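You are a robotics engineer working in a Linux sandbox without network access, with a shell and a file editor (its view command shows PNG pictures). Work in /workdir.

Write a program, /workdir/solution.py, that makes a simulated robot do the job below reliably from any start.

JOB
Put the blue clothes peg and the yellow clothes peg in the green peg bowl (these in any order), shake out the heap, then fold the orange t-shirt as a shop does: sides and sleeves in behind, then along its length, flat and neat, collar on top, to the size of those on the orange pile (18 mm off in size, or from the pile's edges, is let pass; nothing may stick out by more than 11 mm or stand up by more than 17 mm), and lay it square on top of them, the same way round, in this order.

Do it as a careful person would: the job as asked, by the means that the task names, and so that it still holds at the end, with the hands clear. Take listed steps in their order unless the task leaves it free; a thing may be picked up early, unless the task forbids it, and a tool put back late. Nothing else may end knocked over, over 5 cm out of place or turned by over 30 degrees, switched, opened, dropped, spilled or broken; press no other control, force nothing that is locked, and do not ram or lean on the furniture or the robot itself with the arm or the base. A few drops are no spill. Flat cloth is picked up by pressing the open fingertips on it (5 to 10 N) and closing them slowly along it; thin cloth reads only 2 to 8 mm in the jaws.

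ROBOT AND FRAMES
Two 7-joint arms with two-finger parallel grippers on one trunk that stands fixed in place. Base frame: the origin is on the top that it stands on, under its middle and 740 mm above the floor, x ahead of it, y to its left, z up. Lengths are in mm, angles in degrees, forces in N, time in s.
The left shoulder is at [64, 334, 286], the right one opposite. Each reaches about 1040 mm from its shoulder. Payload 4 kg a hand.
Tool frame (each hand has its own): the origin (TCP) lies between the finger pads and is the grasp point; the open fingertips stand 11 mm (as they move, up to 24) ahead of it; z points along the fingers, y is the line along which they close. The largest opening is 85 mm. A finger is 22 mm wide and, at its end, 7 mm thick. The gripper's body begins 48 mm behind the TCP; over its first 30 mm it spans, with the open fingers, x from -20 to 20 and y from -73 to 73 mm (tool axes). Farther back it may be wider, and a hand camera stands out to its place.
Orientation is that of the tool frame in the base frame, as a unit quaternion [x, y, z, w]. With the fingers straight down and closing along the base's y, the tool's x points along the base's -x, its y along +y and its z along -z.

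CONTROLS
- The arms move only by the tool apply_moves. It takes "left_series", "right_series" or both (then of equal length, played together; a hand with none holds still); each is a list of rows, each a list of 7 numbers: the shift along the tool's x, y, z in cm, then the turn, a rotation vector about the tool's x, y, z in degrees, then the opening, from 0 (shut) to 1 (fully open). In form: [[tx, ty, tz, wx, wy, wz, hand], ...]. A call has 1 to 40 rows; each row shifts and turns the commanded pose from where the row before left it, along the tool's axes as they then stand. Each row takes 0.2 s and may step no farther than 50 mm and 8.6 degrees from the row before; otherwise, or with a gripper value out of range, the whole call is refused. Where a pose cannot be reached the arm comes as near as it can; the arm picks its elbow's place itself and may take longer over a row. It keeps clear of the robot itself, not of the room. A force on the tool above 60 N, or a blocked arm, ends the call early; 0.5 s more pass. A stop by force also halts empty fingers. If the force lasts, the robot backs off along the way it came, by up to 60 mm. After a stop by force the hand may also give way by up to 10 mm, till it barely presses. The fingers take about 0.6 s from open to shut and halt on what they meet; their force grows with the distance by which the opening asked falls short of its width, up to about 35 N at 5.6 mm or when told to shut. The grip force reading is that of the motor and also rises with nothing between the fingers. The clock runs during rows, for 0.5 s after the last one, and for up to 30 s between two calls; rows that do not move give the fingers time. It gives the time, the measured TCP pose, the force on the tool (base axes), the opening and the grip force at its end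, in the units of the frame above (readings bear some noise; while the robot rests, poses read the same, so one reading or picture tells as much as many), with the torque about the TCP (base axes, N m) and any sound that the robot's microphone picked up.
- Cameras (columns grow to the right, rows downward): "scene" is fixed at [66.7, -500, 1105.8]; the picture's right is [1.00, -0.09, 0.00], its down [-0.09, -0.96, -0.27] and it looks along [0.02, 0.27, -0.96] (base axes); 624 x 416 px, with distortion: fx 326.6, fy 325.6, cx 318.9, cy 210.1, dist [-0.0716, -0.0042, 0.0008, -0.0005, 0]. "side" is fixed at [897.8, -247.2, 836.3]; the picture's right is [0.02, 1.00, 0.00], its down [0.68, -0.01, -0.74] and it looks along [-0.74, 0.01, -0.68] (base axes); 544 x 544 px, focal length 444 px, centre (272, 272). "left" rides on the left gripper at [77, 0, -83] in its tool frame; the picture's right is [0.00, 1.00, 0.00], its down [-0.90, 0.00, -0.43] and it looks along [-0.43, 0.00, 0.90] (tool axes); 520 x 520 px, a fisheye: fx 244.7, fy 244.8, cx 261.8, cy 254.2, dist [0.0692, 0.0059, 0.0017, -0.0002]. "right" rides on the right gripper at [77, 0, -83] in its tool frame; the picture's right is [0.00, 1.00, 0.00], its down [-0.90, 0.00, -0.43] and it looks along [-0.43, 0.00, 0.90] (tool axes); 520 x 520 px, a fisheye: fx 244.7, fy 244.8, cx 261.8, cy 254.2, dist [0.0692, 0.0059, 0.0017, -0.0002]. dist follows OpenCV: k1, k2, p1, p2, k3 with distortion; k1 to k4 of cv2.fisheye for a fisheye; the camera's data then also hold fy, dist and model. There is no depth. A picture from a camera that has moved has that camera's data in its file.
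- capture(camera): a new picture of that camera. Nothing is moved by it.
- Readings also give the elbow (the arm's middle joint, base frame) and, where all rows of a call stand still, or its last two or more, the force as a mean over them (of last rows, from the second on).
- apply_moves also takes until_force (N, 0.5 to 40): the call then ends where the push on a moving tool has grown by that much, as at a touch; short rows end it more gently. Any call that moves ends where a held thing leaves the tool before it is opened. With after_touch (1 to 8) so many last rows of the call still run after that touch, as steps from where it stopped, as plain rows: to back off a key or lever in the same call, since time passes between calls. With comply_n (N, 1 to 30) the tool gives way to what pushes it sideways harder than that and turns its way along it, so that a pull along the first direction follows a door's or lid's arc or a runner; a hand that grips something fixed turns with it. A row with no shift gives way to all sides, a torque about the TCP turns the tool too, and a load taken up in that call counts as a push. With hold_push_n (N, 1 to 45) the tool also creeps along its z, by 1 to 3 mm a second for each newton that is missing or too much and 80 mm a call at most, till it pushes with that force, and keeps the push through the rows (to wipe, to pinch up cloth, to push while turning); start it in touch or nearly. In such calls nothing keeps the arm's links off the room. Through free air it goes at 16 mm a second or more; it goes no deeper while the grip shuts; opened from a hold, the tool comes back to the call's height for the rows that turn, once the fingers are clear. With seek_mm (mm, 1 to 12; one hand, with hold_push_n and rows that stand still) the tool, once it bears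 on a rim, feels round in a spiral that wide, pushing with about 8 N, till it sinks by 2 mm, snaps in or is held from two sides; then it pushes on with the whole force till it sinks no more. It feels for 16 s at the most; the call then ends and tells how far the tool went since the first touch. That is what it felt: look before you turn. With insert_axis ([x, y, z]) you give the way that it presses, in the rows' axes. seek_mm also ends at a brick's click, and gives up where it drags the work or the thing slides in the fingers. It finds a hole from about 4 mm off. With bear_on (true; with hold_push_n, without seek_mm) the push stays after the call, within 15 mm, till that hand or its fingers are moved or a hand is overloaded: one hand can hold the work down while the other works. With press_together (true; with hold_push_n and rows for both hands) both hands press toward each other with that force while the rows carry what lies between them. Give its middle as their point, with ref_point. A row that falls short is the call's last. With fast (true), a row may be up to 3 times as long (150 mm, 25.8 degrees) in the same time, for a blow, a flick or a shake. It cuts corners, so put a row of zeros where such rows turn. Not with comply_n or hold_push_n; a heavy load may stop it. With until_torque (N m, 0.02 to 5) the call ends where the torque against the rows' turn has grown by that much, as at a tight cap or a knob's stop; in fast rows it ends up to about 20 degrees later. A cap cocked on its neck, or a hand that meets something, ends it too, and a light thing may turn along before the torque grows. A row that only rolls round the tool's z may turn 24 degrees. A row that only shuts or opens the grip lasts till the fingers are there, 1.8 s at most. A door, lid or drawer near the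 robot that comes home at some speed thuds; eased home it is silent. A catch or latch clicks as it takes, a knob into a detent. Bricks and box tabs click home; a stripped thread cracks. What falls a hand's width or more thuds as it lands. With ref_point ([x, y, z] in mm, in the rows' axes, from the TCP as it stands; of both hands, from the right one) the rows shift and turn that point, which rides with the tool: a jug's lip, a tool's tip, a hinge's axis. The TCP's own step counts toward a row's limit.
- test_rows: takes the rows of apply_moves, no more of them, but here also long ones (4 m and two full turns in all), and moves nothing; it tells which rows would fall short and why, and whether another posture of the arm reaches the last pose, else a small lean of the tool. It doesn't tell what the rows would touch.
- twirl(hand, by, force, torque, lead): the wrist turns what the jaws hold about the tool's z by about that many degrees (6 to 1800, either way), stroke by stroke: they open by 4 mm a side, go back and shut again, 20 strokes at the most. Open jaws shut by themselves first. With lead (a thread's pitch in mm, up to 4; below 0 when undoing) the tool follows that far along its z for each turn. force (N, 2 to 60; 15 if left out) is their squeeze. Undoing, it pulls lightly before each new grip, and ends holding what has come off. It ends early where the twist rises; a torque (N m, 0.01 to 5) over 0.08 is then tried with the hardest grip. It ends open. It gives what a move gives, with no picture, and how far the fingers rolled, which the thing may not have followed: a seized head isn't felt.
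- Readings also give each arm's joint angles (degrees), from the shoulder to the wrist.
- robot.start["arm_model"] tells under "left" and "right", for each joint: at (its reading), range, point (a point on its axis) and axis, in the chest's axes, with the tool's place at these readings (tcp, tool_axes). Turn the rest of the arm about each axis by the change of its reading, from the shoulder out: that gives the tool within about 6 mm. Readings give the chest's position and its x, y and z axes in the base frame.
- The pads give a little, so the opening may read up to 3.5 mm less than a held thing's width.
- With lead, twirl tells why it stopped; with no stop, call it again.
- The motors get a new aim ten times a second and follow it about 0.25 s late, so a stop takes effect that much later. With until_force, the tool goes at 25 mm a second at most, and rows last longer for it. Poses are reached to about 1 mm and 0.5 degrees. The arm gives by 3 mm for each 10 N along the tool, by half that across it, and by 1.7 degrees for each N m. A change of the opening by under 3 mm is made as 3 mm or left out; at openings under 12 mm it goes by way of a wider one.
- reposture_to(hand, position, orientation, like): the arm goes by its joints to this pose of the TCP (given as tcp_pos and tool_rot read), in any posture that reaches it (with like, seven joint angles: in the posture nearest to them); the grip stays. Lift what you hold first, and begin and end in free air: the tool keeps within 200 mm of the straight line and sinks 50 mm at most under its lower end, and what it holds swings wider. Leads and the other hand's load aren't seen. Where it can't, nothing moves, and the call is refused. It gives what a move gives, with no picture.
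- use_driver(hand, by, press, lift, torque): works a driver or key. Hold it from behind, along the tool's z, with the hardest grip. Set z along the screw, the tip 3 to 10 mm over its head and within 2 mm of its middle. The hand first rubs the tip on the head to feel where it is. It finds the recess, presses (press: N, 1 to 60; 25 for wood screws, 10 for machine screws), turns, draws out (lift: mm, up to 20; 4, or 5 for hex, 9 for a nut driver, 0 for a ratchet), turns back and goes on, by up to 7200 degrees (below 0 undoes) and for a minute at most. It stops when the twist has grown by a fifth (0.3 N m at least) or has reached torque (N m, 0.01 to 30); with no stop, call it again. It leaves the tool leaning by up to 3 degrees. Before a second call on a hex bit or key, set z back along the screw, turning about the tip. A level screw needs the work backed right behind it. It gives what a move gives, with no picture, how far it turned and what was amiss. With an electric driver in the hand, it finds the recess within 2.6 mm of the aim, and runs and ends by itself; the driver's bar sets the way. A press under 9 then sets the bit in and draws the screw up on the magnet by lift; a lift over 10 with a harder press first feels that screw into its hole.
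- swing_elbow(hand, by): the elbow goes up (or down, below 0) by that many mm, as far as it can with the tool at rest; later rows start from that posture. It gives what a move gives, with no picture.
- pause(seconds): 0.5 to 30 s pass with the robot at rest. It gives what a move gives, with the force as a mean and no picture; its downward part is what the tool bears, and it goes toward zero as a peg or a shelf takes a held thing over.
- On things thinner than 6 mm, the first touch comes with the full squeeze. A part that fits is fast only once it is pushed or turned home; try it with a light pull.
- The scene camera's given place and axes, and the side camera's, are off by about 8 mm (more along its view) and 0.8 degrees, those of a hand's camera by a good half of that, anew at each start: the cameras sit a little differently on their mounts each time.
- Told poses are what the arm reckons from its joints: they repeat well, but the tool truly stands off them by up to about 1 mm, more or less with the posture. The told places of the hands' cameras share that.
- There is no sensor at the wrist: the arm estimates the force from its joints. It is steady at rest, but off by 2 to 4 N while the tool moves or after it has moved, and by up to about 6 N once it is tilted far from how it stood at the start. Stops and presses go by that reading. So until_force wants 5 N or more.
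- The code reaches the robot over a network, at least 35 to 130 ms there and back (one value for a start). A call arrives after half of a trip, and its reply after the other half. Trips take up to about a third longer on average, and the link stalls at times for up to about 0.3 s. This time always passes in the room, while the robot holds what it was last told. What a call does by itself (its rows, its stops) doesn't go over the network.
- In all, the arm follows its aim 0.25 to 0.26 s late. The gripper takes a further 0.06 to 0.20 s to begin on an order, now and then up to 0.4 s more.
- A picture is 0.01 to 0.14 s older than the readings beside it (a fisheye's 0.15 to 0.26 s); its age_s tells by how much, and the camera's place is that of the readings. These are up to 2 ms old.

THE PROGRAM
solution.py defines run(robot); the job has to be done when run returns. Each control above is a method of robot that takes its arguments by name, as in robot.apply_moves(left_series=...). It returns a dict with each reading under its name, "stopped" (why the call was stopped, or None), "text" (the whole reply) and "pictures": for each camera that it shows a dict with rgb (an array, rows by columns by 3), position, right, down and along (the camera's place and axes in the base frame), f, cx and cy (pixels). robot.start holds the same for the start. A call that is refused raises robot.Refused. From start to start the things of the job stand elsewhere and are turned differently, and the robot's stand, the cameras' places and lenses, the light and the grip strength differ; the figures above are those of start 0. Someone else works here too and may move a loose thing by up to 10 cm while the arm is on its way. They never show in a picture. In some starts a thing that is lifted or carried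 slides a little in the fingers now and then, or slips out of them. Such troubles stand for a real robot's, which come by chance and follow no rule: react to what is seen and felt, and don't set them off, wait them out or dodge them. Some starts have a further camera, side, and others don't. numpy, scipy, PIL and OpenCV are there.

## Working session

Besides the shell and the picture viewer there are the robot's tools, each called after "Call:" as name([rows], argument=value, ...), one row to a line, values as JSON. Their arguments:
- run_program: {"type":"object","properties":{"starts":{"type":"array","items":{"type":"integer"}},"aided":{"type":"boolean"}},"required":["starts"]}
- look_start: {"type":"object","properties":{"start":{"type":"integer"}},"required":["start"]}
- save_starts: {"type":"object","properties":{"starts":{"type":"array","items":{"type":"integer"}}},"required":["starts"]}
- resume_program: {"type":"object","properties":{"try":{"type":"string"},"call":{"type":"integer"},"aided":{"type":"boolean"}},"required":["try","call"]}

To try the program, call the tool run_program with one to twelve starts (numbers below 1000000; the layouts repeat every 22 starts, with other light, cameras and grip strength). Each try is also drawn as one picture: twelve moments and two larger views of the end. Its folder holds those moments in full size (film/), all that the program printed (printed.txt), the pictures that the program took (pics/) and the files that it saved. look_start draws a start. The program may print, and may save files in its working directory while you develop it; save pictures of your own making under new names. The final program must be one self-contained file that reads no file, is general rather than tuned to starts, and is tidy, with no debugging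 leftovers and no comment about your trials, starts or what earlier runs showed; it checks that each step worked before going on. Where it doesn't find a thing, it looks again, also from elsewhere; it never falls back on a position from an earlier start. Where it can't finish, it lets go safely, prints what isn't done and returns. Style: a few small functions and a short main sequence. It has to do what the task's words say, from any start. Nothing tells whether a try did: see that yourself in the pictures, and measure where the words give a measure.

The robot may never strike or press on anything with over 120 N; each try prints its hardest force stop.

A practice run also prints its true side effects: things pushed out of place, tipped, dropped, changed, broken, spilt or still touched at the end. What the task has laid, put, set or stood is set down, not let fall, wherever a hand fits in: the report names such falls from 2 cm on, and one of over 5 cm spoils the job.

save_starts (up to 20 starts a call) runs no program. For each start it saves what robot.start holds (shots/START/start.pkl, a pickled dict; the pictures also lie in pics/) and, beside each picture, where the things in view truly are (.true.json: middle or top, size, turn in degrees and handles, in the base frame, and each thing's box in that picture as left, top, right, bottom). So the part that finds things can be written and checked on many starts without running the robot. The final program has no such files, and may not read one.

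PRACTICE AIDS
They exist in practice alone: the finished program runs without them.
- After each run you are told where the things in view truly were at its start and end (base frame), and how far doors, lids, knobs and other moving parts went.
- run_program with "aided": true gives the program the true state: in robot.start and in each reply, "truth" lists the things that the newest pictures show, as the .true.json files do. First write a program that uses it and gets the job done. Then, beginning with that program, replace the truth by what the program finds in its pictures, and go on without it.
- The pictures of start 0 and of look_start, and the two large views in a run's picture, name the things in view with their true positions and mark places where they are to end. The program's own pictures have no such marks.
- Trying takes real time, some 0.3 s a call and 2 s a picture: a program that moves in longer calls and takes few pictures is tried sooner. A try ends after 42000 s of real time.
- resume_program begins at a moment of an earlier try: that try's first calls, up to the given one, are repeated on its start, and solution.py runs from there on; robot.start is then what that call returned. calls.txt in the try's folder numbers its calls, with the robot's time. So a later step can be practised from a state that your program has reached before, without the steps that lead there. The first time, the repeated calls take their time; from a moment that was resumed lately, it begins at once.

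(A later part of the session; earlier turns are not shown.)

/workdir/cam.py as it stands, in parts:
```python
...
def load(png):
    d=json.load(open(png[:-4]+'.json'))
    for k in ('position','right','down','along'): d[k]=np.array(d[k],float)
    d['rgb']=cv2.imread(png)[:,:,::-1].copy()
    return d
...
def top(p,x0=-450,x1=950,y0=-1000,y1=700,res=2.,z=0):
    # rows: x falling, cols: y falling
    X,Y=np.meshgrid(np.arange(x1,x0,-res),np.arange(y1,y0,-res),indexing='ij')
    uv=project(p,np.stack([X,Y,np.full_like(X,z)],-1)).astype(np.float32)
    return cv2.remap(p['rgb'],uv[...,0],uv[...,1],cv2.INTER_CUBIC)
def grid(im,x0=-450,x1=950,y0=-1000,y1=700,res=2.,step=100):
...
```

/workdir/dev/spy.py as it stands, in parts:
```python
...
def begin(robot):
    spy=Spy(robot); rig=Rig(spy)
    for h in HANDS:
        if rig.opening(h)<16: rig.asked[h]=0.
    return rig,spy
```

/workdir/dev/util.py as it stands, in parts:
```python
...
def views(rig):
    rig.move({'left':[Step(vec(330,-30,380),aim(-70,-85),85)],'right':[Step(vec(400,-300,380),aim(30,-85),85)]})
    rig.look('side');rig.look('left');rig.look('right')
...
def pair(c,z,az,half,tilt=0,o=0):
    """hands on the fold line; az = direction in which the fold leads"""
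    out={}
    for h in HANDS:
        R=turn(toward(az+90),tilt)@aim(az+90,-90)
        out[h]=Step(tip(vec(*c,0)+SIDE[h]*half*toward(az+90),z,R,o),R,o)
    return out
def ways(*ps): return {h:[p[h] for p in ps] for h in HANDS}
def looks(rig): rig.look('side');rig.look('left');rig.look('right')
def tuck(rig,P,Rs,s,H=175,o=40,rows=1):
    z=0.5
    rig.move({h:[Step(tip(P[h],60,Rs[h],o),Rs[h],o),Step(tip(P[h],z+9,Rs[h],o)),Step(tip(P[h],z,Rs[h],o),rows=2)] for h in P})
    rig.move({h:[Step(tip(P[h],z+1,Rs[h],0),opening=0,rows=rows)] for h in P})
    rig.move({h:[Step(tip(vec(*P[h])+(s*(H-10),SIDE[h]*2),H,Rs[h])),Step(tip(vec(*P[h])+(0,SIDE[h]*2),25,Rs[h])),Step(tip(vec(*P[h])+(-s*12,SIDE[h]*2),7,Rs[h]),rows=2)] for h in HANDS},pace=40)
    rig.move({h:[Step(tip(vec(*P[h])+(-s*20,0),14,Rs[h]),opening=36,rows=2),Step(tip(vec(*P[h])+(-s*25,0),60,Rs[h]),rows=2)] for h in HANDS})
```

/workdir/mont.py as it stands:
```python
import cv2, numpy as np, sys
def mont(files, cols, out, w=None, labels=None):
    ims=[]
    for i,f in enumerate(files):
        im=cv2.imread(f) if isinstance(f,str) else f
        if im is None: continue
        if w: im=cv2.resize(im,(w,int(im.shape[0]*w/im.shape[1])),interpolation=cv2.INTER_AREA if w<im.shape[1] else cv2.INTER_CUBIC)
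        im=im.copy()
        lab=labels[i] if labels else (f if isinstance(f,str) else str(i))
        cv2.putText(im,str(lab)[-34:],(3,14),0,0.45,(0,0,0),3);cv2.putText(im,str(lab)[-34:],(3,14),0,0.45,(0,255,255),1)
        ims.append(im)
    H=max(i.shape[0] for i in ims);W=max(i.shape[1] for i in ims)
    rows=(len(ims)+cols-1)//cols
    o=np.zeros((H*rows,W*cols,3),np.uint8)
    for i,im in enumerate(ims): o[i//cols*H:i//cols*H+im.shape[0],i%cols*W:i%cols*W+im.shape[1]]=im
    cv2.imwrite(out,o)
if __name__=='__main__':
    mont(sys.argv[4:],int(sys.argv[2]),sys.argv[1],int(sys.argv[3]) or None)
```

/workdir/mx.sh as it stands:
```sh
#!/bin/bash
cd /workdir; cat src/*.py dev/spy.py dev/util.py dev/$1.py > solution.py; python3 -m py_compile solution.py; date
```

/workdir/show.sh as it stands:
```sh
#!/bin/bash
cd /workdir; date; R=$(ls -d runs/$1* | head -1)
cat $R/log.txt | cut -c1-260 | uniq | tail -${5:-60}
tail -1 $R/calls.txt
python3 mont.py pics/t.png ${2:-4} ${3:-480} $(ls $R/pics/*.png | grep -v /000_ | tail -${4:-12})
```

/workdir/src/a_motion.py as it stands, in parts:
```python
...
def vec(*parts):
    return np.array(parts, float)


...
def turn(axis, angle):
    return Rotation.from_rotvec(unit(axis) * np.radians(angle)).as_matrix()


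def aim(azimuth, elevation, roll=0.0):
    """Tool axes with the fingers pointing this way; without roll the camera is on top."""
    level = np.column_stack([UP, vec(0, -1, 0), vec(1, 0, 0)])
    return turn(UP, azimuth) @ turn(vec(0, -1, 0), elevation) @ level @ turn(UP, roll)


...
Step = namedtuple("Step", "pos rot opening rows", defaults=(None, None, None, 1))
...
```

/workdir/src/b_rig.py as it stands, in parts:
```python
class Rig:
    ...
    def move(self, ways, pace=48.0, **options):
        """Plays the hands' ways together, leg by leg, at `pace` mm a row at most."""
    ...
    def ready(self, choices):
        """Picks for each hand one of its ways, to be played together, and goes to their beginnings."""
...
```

```bash
cd /workdir && ./show.sh 026 3 500 9 60 | grep -v captu
```

```text
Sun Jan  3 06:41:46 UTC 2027
      T [[331,-348,2],[369,-350,1],[343,3,1],[390,38,6]] neck [375,95,2] open 0.51 top 31.0 C[[473,82],[258,96],[260,-355],[432,-362]]
   plan left room 1.00 way [0] of 1 cpu 0.10
   plan right room 0.19 way [0] of 1 cpu 0.08
1 [215|2] apply   L[443,-137,90] o60.8 F[1,0,0] q[51,51,1,67,-1,62,-47]
2 [220|6] repos   R[272,-129,89] o85.2 F[1,0,0] q[51,21,10,132,-8,27,-38]
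3 [222|10] apply   L[444,-137,22] o60.8 F[1,0,5] q[51,56,2,70,-1,54,-47] R[273,-128,23] o60.5 F[1,0,6] q[46,33,4,136,-12,12,-34]
      T [[331,-348,2],[369,-350,1],[343,3,1],[390,38,6]] neck [375,95,2] open 0.51 top 31.0 C[[474,81],[258,95],[260,-355],[432,-362]]
4 [228|76] apply   L[446,-138,27] o6.8 F[0,1,9] q[51,56,2,69,-1,54,-46] R[273,-127,28] o6.8 F[0,0,9] q[47,32,5,136,-12,13,-35]
      T [[321,-326,2],[382,-331,2],[345,-15,1],[396,15,6]] neck [381,74,2] open 0.48 top 33.0 C[[480,54],[260,73],[258,-330],[438,-337]]
8 [230|105] apply   L[442,-136,268] o3.7 F[1,1,0] q[51,43,2,50,-1,87,-47] R[272,-129,271] o6.5 F[-1,-1,0] q[55,0,12,113,0,67,-46]
      T [[301,-136,41],[423,-135,37],[366,-148,78],[353,-129,68]] neck [359,-113,31] open 0.1 top 272.0 C[[466,-92],[244,-84],[262,-174],[448,-179]]
9 [234|138] apply   L[220,304,324] o3.7 F[0,1,1] q[32,-6,24,112,-1,93,-99] R[224,134,322] o6.5 F[0,-2,2] q[57,33,-5,62,-15,95,30]
      T [[205,158,90],[192,291,93],[207,233,131],[192,212,119]] neck [171,227,90] open 0.11 top 325.0 C[[249,126],[236,309],[137,325],[164,102]]
13 [237|174] apply   L[454,308,89] o3.7 F[-2,1,2] q[18,43,26,94,-17,68,-77] R[456,136,90] o6.5 F[-1,-2,2] q[42,65,-1,40,-12,90,49]
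      T [[270,161,74],[264,295,73],[292,236,60],[279,216,60]] neck [238,226,55] open 0.29 top 93.0 C[[454,125],[449,319],[250,334],[259,103]]
14 [239|190] apply   L[481,309,141] o40.0 F[-2,1,0] q[18,41,27,86,-16,77,-78] R[484,136,141] o41.2 F[-1,-1,1] q[41,69,-1,22,-12,104,48]
      T [[271,165,74],[270,302,69],[297,239,60],[283,219,60]] neck [242,232,55] open 0.3 top 90.0 C[[468,121],[472,314],[259,339],[264,100]]
15 [243|192] apply   L[399,379,281] o83.1 F[0,1,0] q[-12,5,6,108,-12,66,83] R[341,0,220] o85.2 F[0,0,1] q[30,9,-10,124,-33,25,58]
```

View /workdir/pics/t.png

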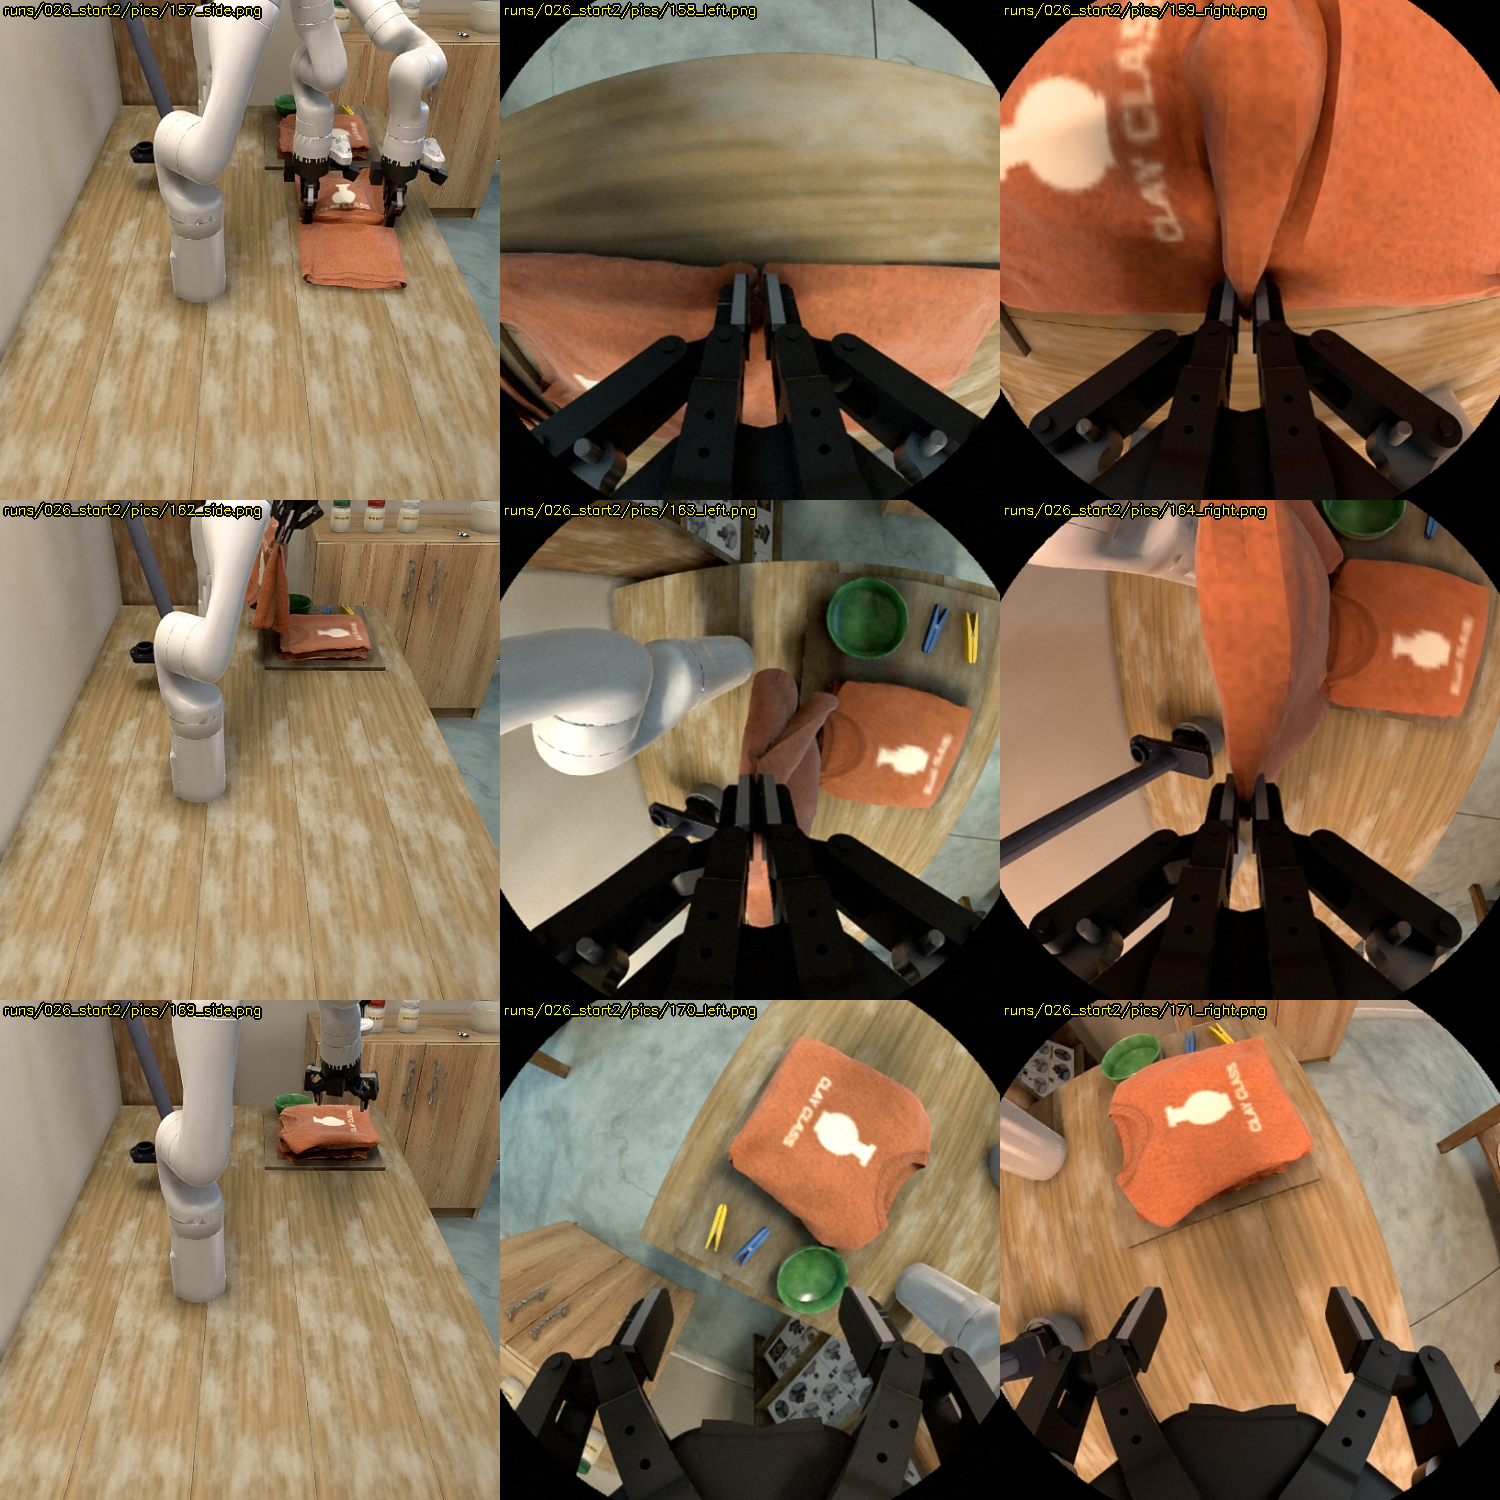

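```bash
cd /workdir && cat > /tmp/t.py <<'E'
import json
from cam import *
from mont import mont
ims=[]
for n in (0,1,4,7,9,14):
    f=f'shots/{n}/pics/000_left.png'
    for cam in ('left',):
        T=[t for t in json.load(open(f[:-4]+'.true.json'))['things'] if t['name'].startswith('folded')]
        if not T: continue
        c=T[0]['centre']; a=(c[0]-170,c[0]+170,c[1]-170,c[1]+170,.6)
        im=grid(top(load(f),*a,48),*a,50)
        for t,col in zip(T,((0,255,0),(255,0,0))):
            y=np.radians(t['yaw']); u=np.array([np.cos(y),np.sin(y)]); v=np.array([-u[1],u[0]])
            P=np.array([t['centre'][:2]+u*i*t['size'][0]/2+v*j*t['size'][1]/2 for i,j in((1,1),(1,-1),(-1,-1),(-1,1))])
            cv2.polylines(im,[np.c_[(a[3]-P[:,1])/a[4],(a[1]-P[:,0])/a[4]].astype(np.int32)],True,col,1)
        ims.append(im)
for f in ['runs/022_start2/pics/168_left.png','runs/022_start2/pics/169_right.png','runs/026_start2/pics/163_left.png']:
    c=(346,221); a=(c[0]-170,c[0]+170,c[1]-170,c[1]+170,.6)
    im=grid(top(load(f),*a,48),*a,50); cv2.rectangle(im,(int(62.5/.6),int(48/.6)),(int(277.5/.6),int(292/.6)),(0,255,0)); ims.append(im)
mont(ims,3,'pics/t.png')
E
./py /tmp/t.py
cat > dev/e10.py <<'E'
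def run(robot):
    rig,spy=begin(robot)
    tuck(rig,{'left':(455,70),'right':(421,-335)},{'left':aim(-90,-90),'right':turn(vec(0,1,0),5)@aim(90,-90)},-1,185)
    tuck(rig,{'left':(295,76),'right':(268,-335)},{'left':aim(-90,-90),'right':turn(vec(0,1,0),12)@aim(90,-90)},1,170)
    views(rig)
    c=(358,-128);az=-93;H=80;o=50
    W=ways(pair(c,70,az,H,0,o),pair(c,12,az,H,0,o),pair(c,1,az,H,0,o),pair(c,3,az,H,0,0),pair(c,250,az,H),pair((330,50),310,-45,H,5),pair((215,219),290,1,H,20),pair((422,222),85,1,H,20),pair((440,222),68,1,H,20))
    w=rig.ready({'left':[W['left']],'right':[W['right']]})
    rig.move({h:w[h][1:3] for h in w})
    rig.move({h:[Step(rows=1),Step(opening=0)] for h in w},hold_push_n=9)
    rig.move({h:w[h][4:5] for h in w},pace=40)
    rig.move({h:w[h][5:7] for h in w},pace=40)
    looks(rig)
    rig.move({h:w[h][7:] for h in w},pace=30)
    rig.move(ways(pair((446,222),70,1,H,20,36),pair((470,222),120,1,H,20,40)),pace=15)
    rig.move({'left':[Step(vec(400,380,280),aim(-60,-80),85)],'right':[Step(vec(340,0,220),aim(70,-60),85)]})
    looks(rig)
E
./mx.sh e10
```

```text
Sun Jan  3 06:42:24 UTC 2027
```

View /workdir/pics/t.png

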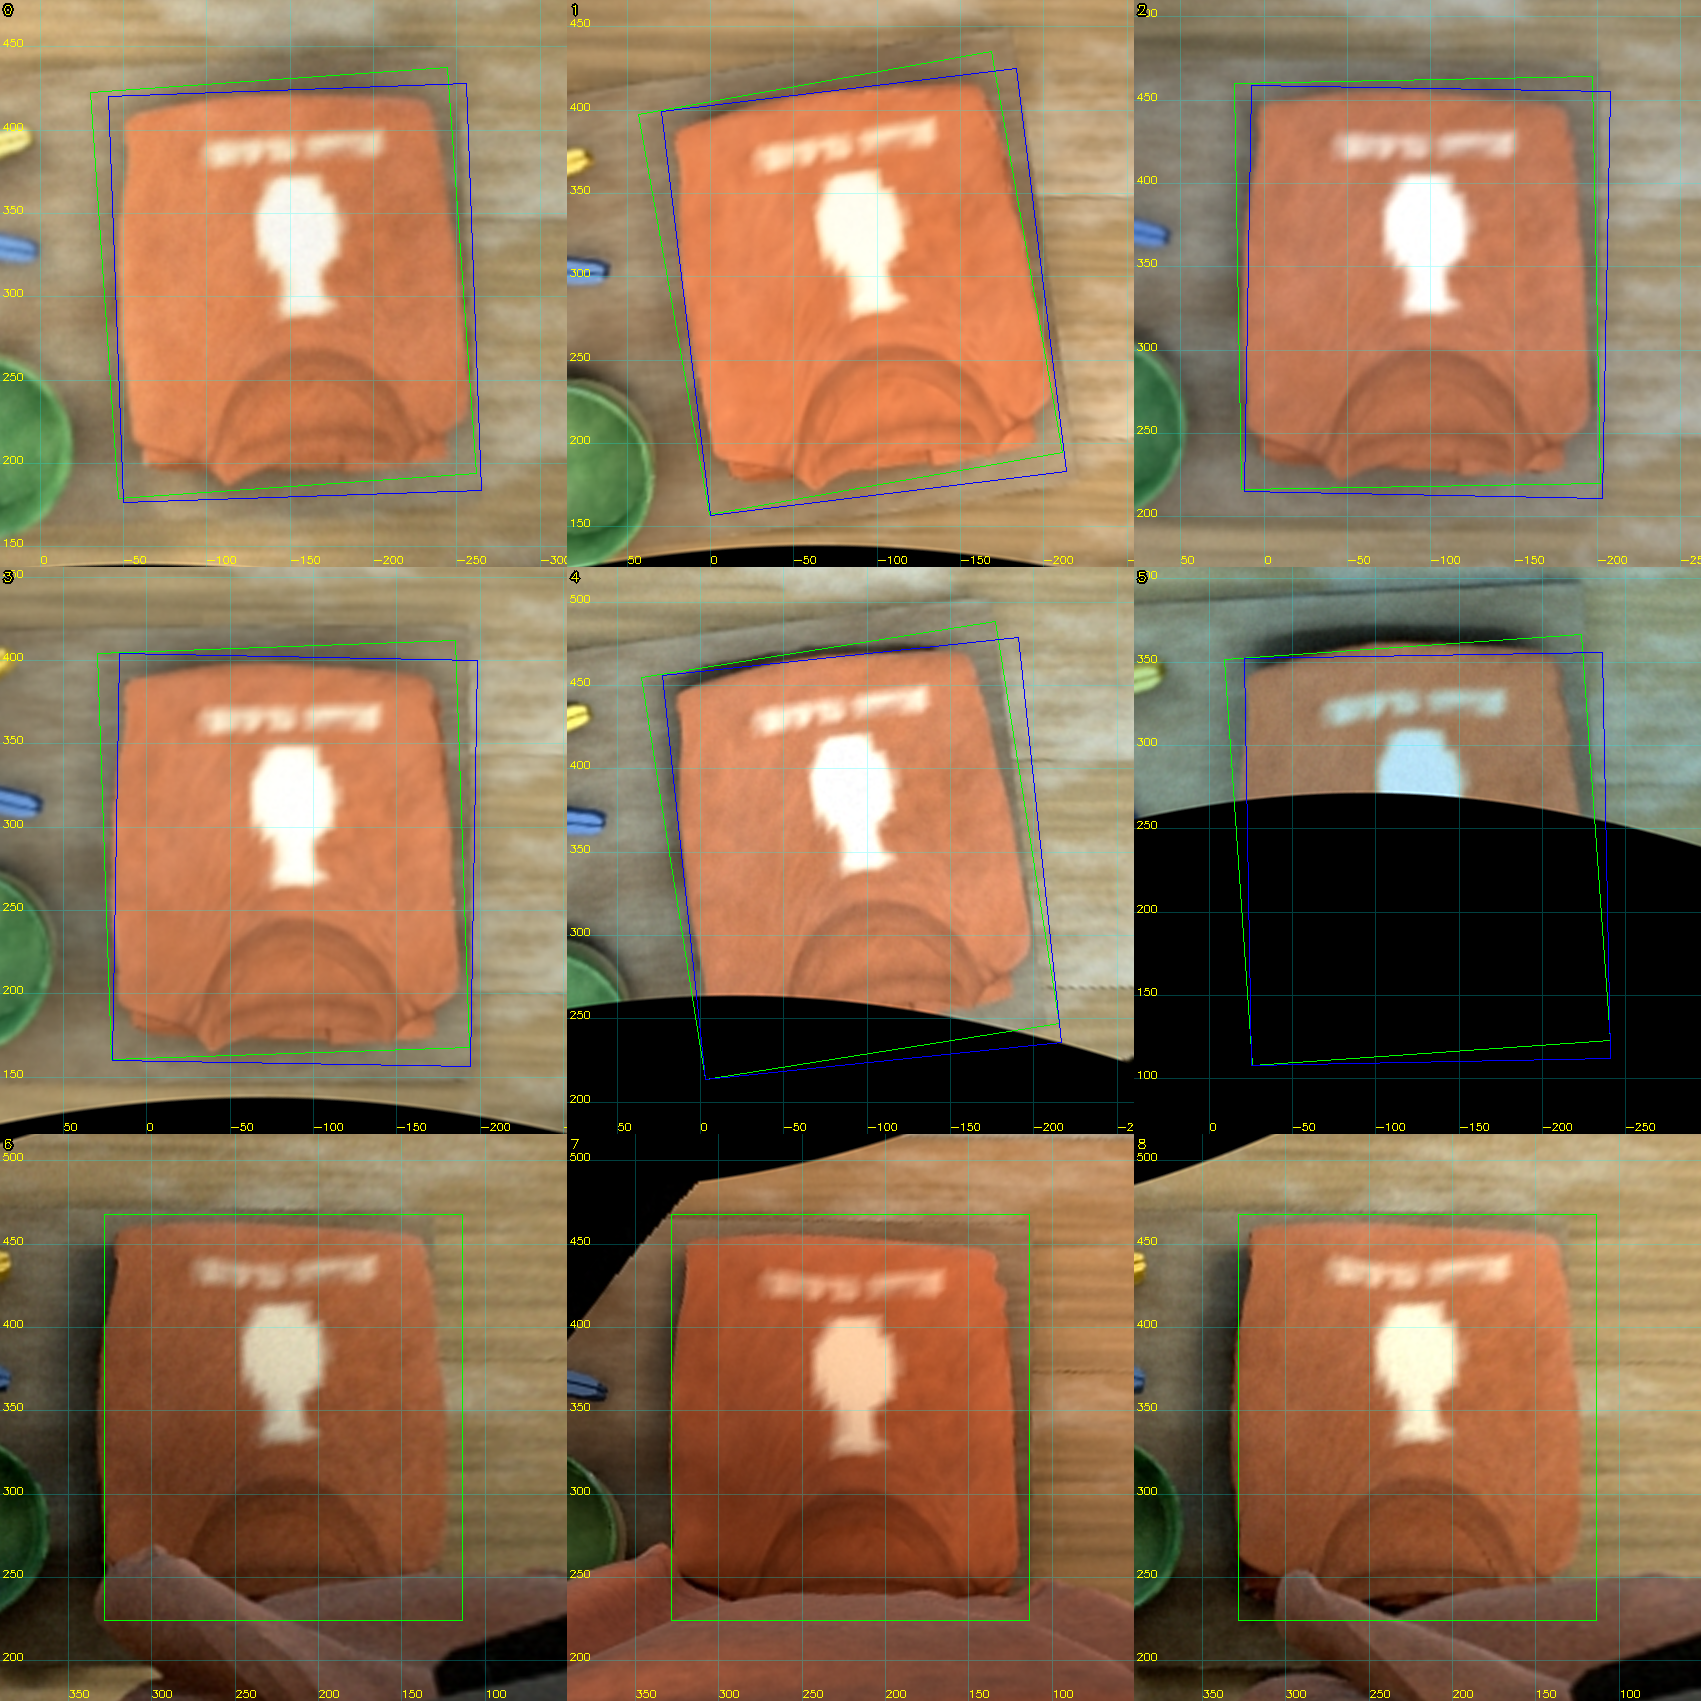

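Call:
resume_program(try="019_start2", call=94, aided=true)

```text
start 2: the program ran to its end; ended at 242 s after 27 calls; force stops 0; side effects: pile board was pushed out of place; picture: runs/027_start2/film.png
truly, at the start (base frame, mm): blue clothes peg middle [363.0, 19.0, 20.0], turned 83.0 degrees; green peg bowl middle [260.0, 8.0, 32.0], turned -84.0 degrees; yellow clothes peg middle [423.0, 24.0, 20.0], turned 107.0 degrees; orange t-shirt middle [141.0, -650.0, 35.0], its own corners (two of the hem, then the upper outer ends) [[221.0, -653.0, 2.0], [145.0, -674.0, 2.0], [122.0, -551.0, 1.0], [203.0, -721.0, 3.0]], the middle of its top edge [47.0, -601.0, 2.0], 18% lying open; folded orange t-shirt middle [344.0, -175.0, 43.0], turned 96.0 degrees; folded orange t-shirt middle [340.0, -182.0, 22.0], turned 93.0 degrees; shirt board middle [333.0, -109.0, 6.0], turned 95.0 degrees
truly, at the end (base frame, mm): blue clothes peg middle [381.0, 414.0, 20.0], turned 78.0 degrees; green peg bowl middle [278.0, 410.0, 32.0], turned -89.0 degrees; yellow clothes peg middle [441.0, 413.0, 20.0], turned 102.0 degrees; orange t-shirt middle [341.0, 218.0, 66.0], its own corners (two of the hem, then the upper outer ends) [[243.0, 141.0, 59.0], [237.0, 301.0, 66.0], [268.0, 220.0, 62.0], [256.0, 194.0, 65.0]], the middle of its top edge [230.0, 221.0, 54.0], 29% lying open; folded orange t-shirt middle [346.0, 221.0, 43.0], turned 91.0 degrees; folded orange t-shirt middle [340.0, 215.0, 22.0], turned 88.0 degrees; shirt board middle [341.0, 289.0, 6.0], turned 90.0 degrees
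```

```bash
cd /workdir && ./show.sh 027 3 500 9 60 | grep -v captu
```

```text
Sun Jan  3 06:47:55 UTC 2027
      T [[180,-351,10],[491,-358,8],[569,-25,-48],[171,-3,1]] neck [372,88,2] open 0.88 top 25.0 C[[491,-358],[548,41],[176,58],[167,-351]]
1 [192|7] apply   L[455,70,25] o40.3 F[0,0,4] q[26,44,-12,101,14,36,45] R[426,-335,26] o40.9 F[1,-2,10] q[-18,41,-25,117,30,33,62]
      T [[180,-351,9],[491,-358,9],[569,-24,-48],[171,-3,1]] neck [372,89,2] open 0.88 top 25.0 C[[563,25],[176,58],[167,-351],[491,-358]]
2 [193|20] apply   L[455,70,26] o4.0 F[0,1,6] q[26,44,-12,101,14,36,45] R[423,-334,27] o3.7 F[2,-1,10] q[-18,40,-25,117,30,33,62]
      T [[184,-354,11],[474,-361,11],[570,-12,-44],[172,-1,1]] neck [388,87,2] open 0.85 top 28.0 C[[562,24],[190,62],[174,-354],[474,-361]]
3 [196|53] apply   L[467,73,30] o4.0 F[0,0,4] q[25,45,-12,98,13,38,46] R[432,-337,28] o3.1 F[-2,-3,7] q[-19,41,-25,115,29,35,64]
      T [[190,-353,12],[383,-359,2],[307,9,1],[173,0,1]] neck [399,90,2] open 0.68 top 31.0 C[[466,98],[192,54],[179,-353],[438,-362]]
4 [198|62] apply   L[480,70,84] o35.6 F[0,0,1] q[23,40,-13,94,12,47,48] R[448,-334,83] o36.3 F[0,-2,1] q[-21,36,-30,110,24,45,68]
      T [[191,-353,11],[384,-359,1],[306,9,1],[173,0,1]] neck [399,89,2] open 0.69 top 31.0 C[[470,91],[200,62],[181,-354],[439,-361]]
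5 [200|68] apply   L[295,77,25] o39.1 F[0,1,6] q[40,36,-9,126,16,20,28] R[276,-335,25] o40.3 F[2,-1,10] q[-18,35,-22,138,32,23,58]
      T [[190,-352,11],[384,-359,1],[306,9,1],[173,0,1]] neck [398,89,2] open 0.69 top 30.0 C[[470,91],[192,54],[180,-353],[439,-361]]
6 [201|78] apply   L[295,75,26] o3.7 F[-2,0,8] q[40,35,-9,125,16,20,28] R[268,-336,27] o2.5 F[-2,1,16] q[-18,35,-22,138,31,24,58]
      T [[194,-354,14],[381,-365,2],[305,9,1],[174,4,1]] neck [387,91,3] open 0.66 top 33.0 C[[465,87],[207,58],[184,-355],[435,-362]]
7 [204|106] apply   L[283,78,29] o3.1 F[2,-1,4] q[42,34,-9,128,16,19,26] R[266,-336,29] o2.5 F[4,0,10] q[-18,34,-22,139,31,23,58]
      T [[320,-358,2],[379,-364,2],[300,13,1],[399,26,5]] neck [374,95,9] open 0.47 top 30.0 C[[455,91],[282,98],[261,-361],[436,-361]]
8 [206|115] apply   L[270,77,84] o36.3 F[1,1,0] q[40,26,-14,126,12,29,27] R[245,-335,81] o36.3 F[1,-1,1] q[-27,24,-33,140,22,34,66]
      T [[321,-357,2],[379,-364,2],[300,13,1],[399,26,5]] neck [377,95,2] open 0.49 top 28.0 C[[457,90],[275,95],[250,-351],[435,-361]]
9 [208|116] apply   L[331,-32,378] o85.2 F[2,0,-2] q[41,16,-16,75,3,85,14] R[401,-301,380] o85.2 F[-1,-1,1] q[-32,2,-35,92,-1,82,26]
   plan left room 1.00 way [0] of 1 cpu 0.07
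   plan right room -0.08 way [0] of 1 cpu 0.07
13 [211|120] apply   L[438,-132,92] o50.5 F[1,0,0] q[52,50,3,69,-3,61,-46]
14 [218|123] repos   R[278,-124,91] o85.2 F[-1,0,2] q[50,21,9,131,-7,29,-39]
15 [219|127] apply   L[438,-132,24] o50.5 F[-1,2,3] q[52,56,3,71,-3,53,-46] R[279,-123,25] o50.8 F[1,-1,8] q[46,32,4,134,-10,14,-36]
      T [[321,-356,2],[379,-364,2],[300,13,1],[399,26,5]] neck [377,95,2] open 0.49 top 28.0 C[[457,90],[275,95],[251,-350],[435,-361]]
16 [225|179] apply   L[439,-134,27] o4.7 F[0,1,9] q[52,55,3,72,-3,53,-46] R[279,-124,28] o4.3 F[0,-2,9] q[47,32,5,134,-10,14,-36]
      T [[314,-337,2],[384,-348,2],[301,-4,1],[400,6,5]] neck [378,74,2] open 0.46 top 33.0 C[[458,68],[274,75],[255,-337],[439,-345]]
17 [227|201] apply   L[438,-131,268] o4.7 F[1,0,0] q[52,42,4,52,-2,86,-46] R[279,-124,272] o4.3 F[0,-1,0] q[53,1,10,112,-1,67,-45]
      T [[287,-135,29],[412,-131,22],[333,-122,76],[349,-110,62]] neck [353,-107,36] open 0.1 top 271.0 C[[458,-87],[248,-75],[259,-177],[447,-167]]
18 [231|240] apply   L[221,298,315] o4.3 F[0,0,0] q[35,-5,26,113,-1,92,-100] R[223,139,312] o4.0 F[0,-3,2] q[56,34,-7,63,-13,93,28]
      T [[214,142,68],[204,296,68],[210,215,111],[200,205,100]] neck [188,220,81] open 0.11 top 312.0 C[[244,116],[244,322],[152,321],[156,112]]
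22 [235|284] apply   L[446,301,91] o4.3 F[1,1,2] q[20,42,28,96,-19,67,-76] R[448,142,90] o4.0 F[0,-1,3] q[42,66,-5,40,-9,90,47]
      T [[243,141,60],[238,301,67],[269,220,62],[257,194,66]] neck [232,221,55] open 0.28 top 92.0 C[[441,127],[442,315],[251,343],[263,90]]
23 [237|294] apply   L[477,302,142] o40.9 F[0,0,0] q[20,41,29,86,-17,78,-78] R[479,142,140] o40.9 F[-1,-1,1] q[41,70,-5,21,-9,104,46]
      T [[243,141,59],[237,301,66],[268,220,62],[256,194,65]] neck [230,221,54] open 0.29 top 90.0 C[[453,135],[454,314],[247,341],[262,90]]
24 [242|298] apply   L[400,379,279] o85.2 F[1,0,2] q[-9,5,8,108,-11,65,82] R[341,0,219] o83.1 F[0,-1,1] q[28,9,-12,124,-32,24,58]
```

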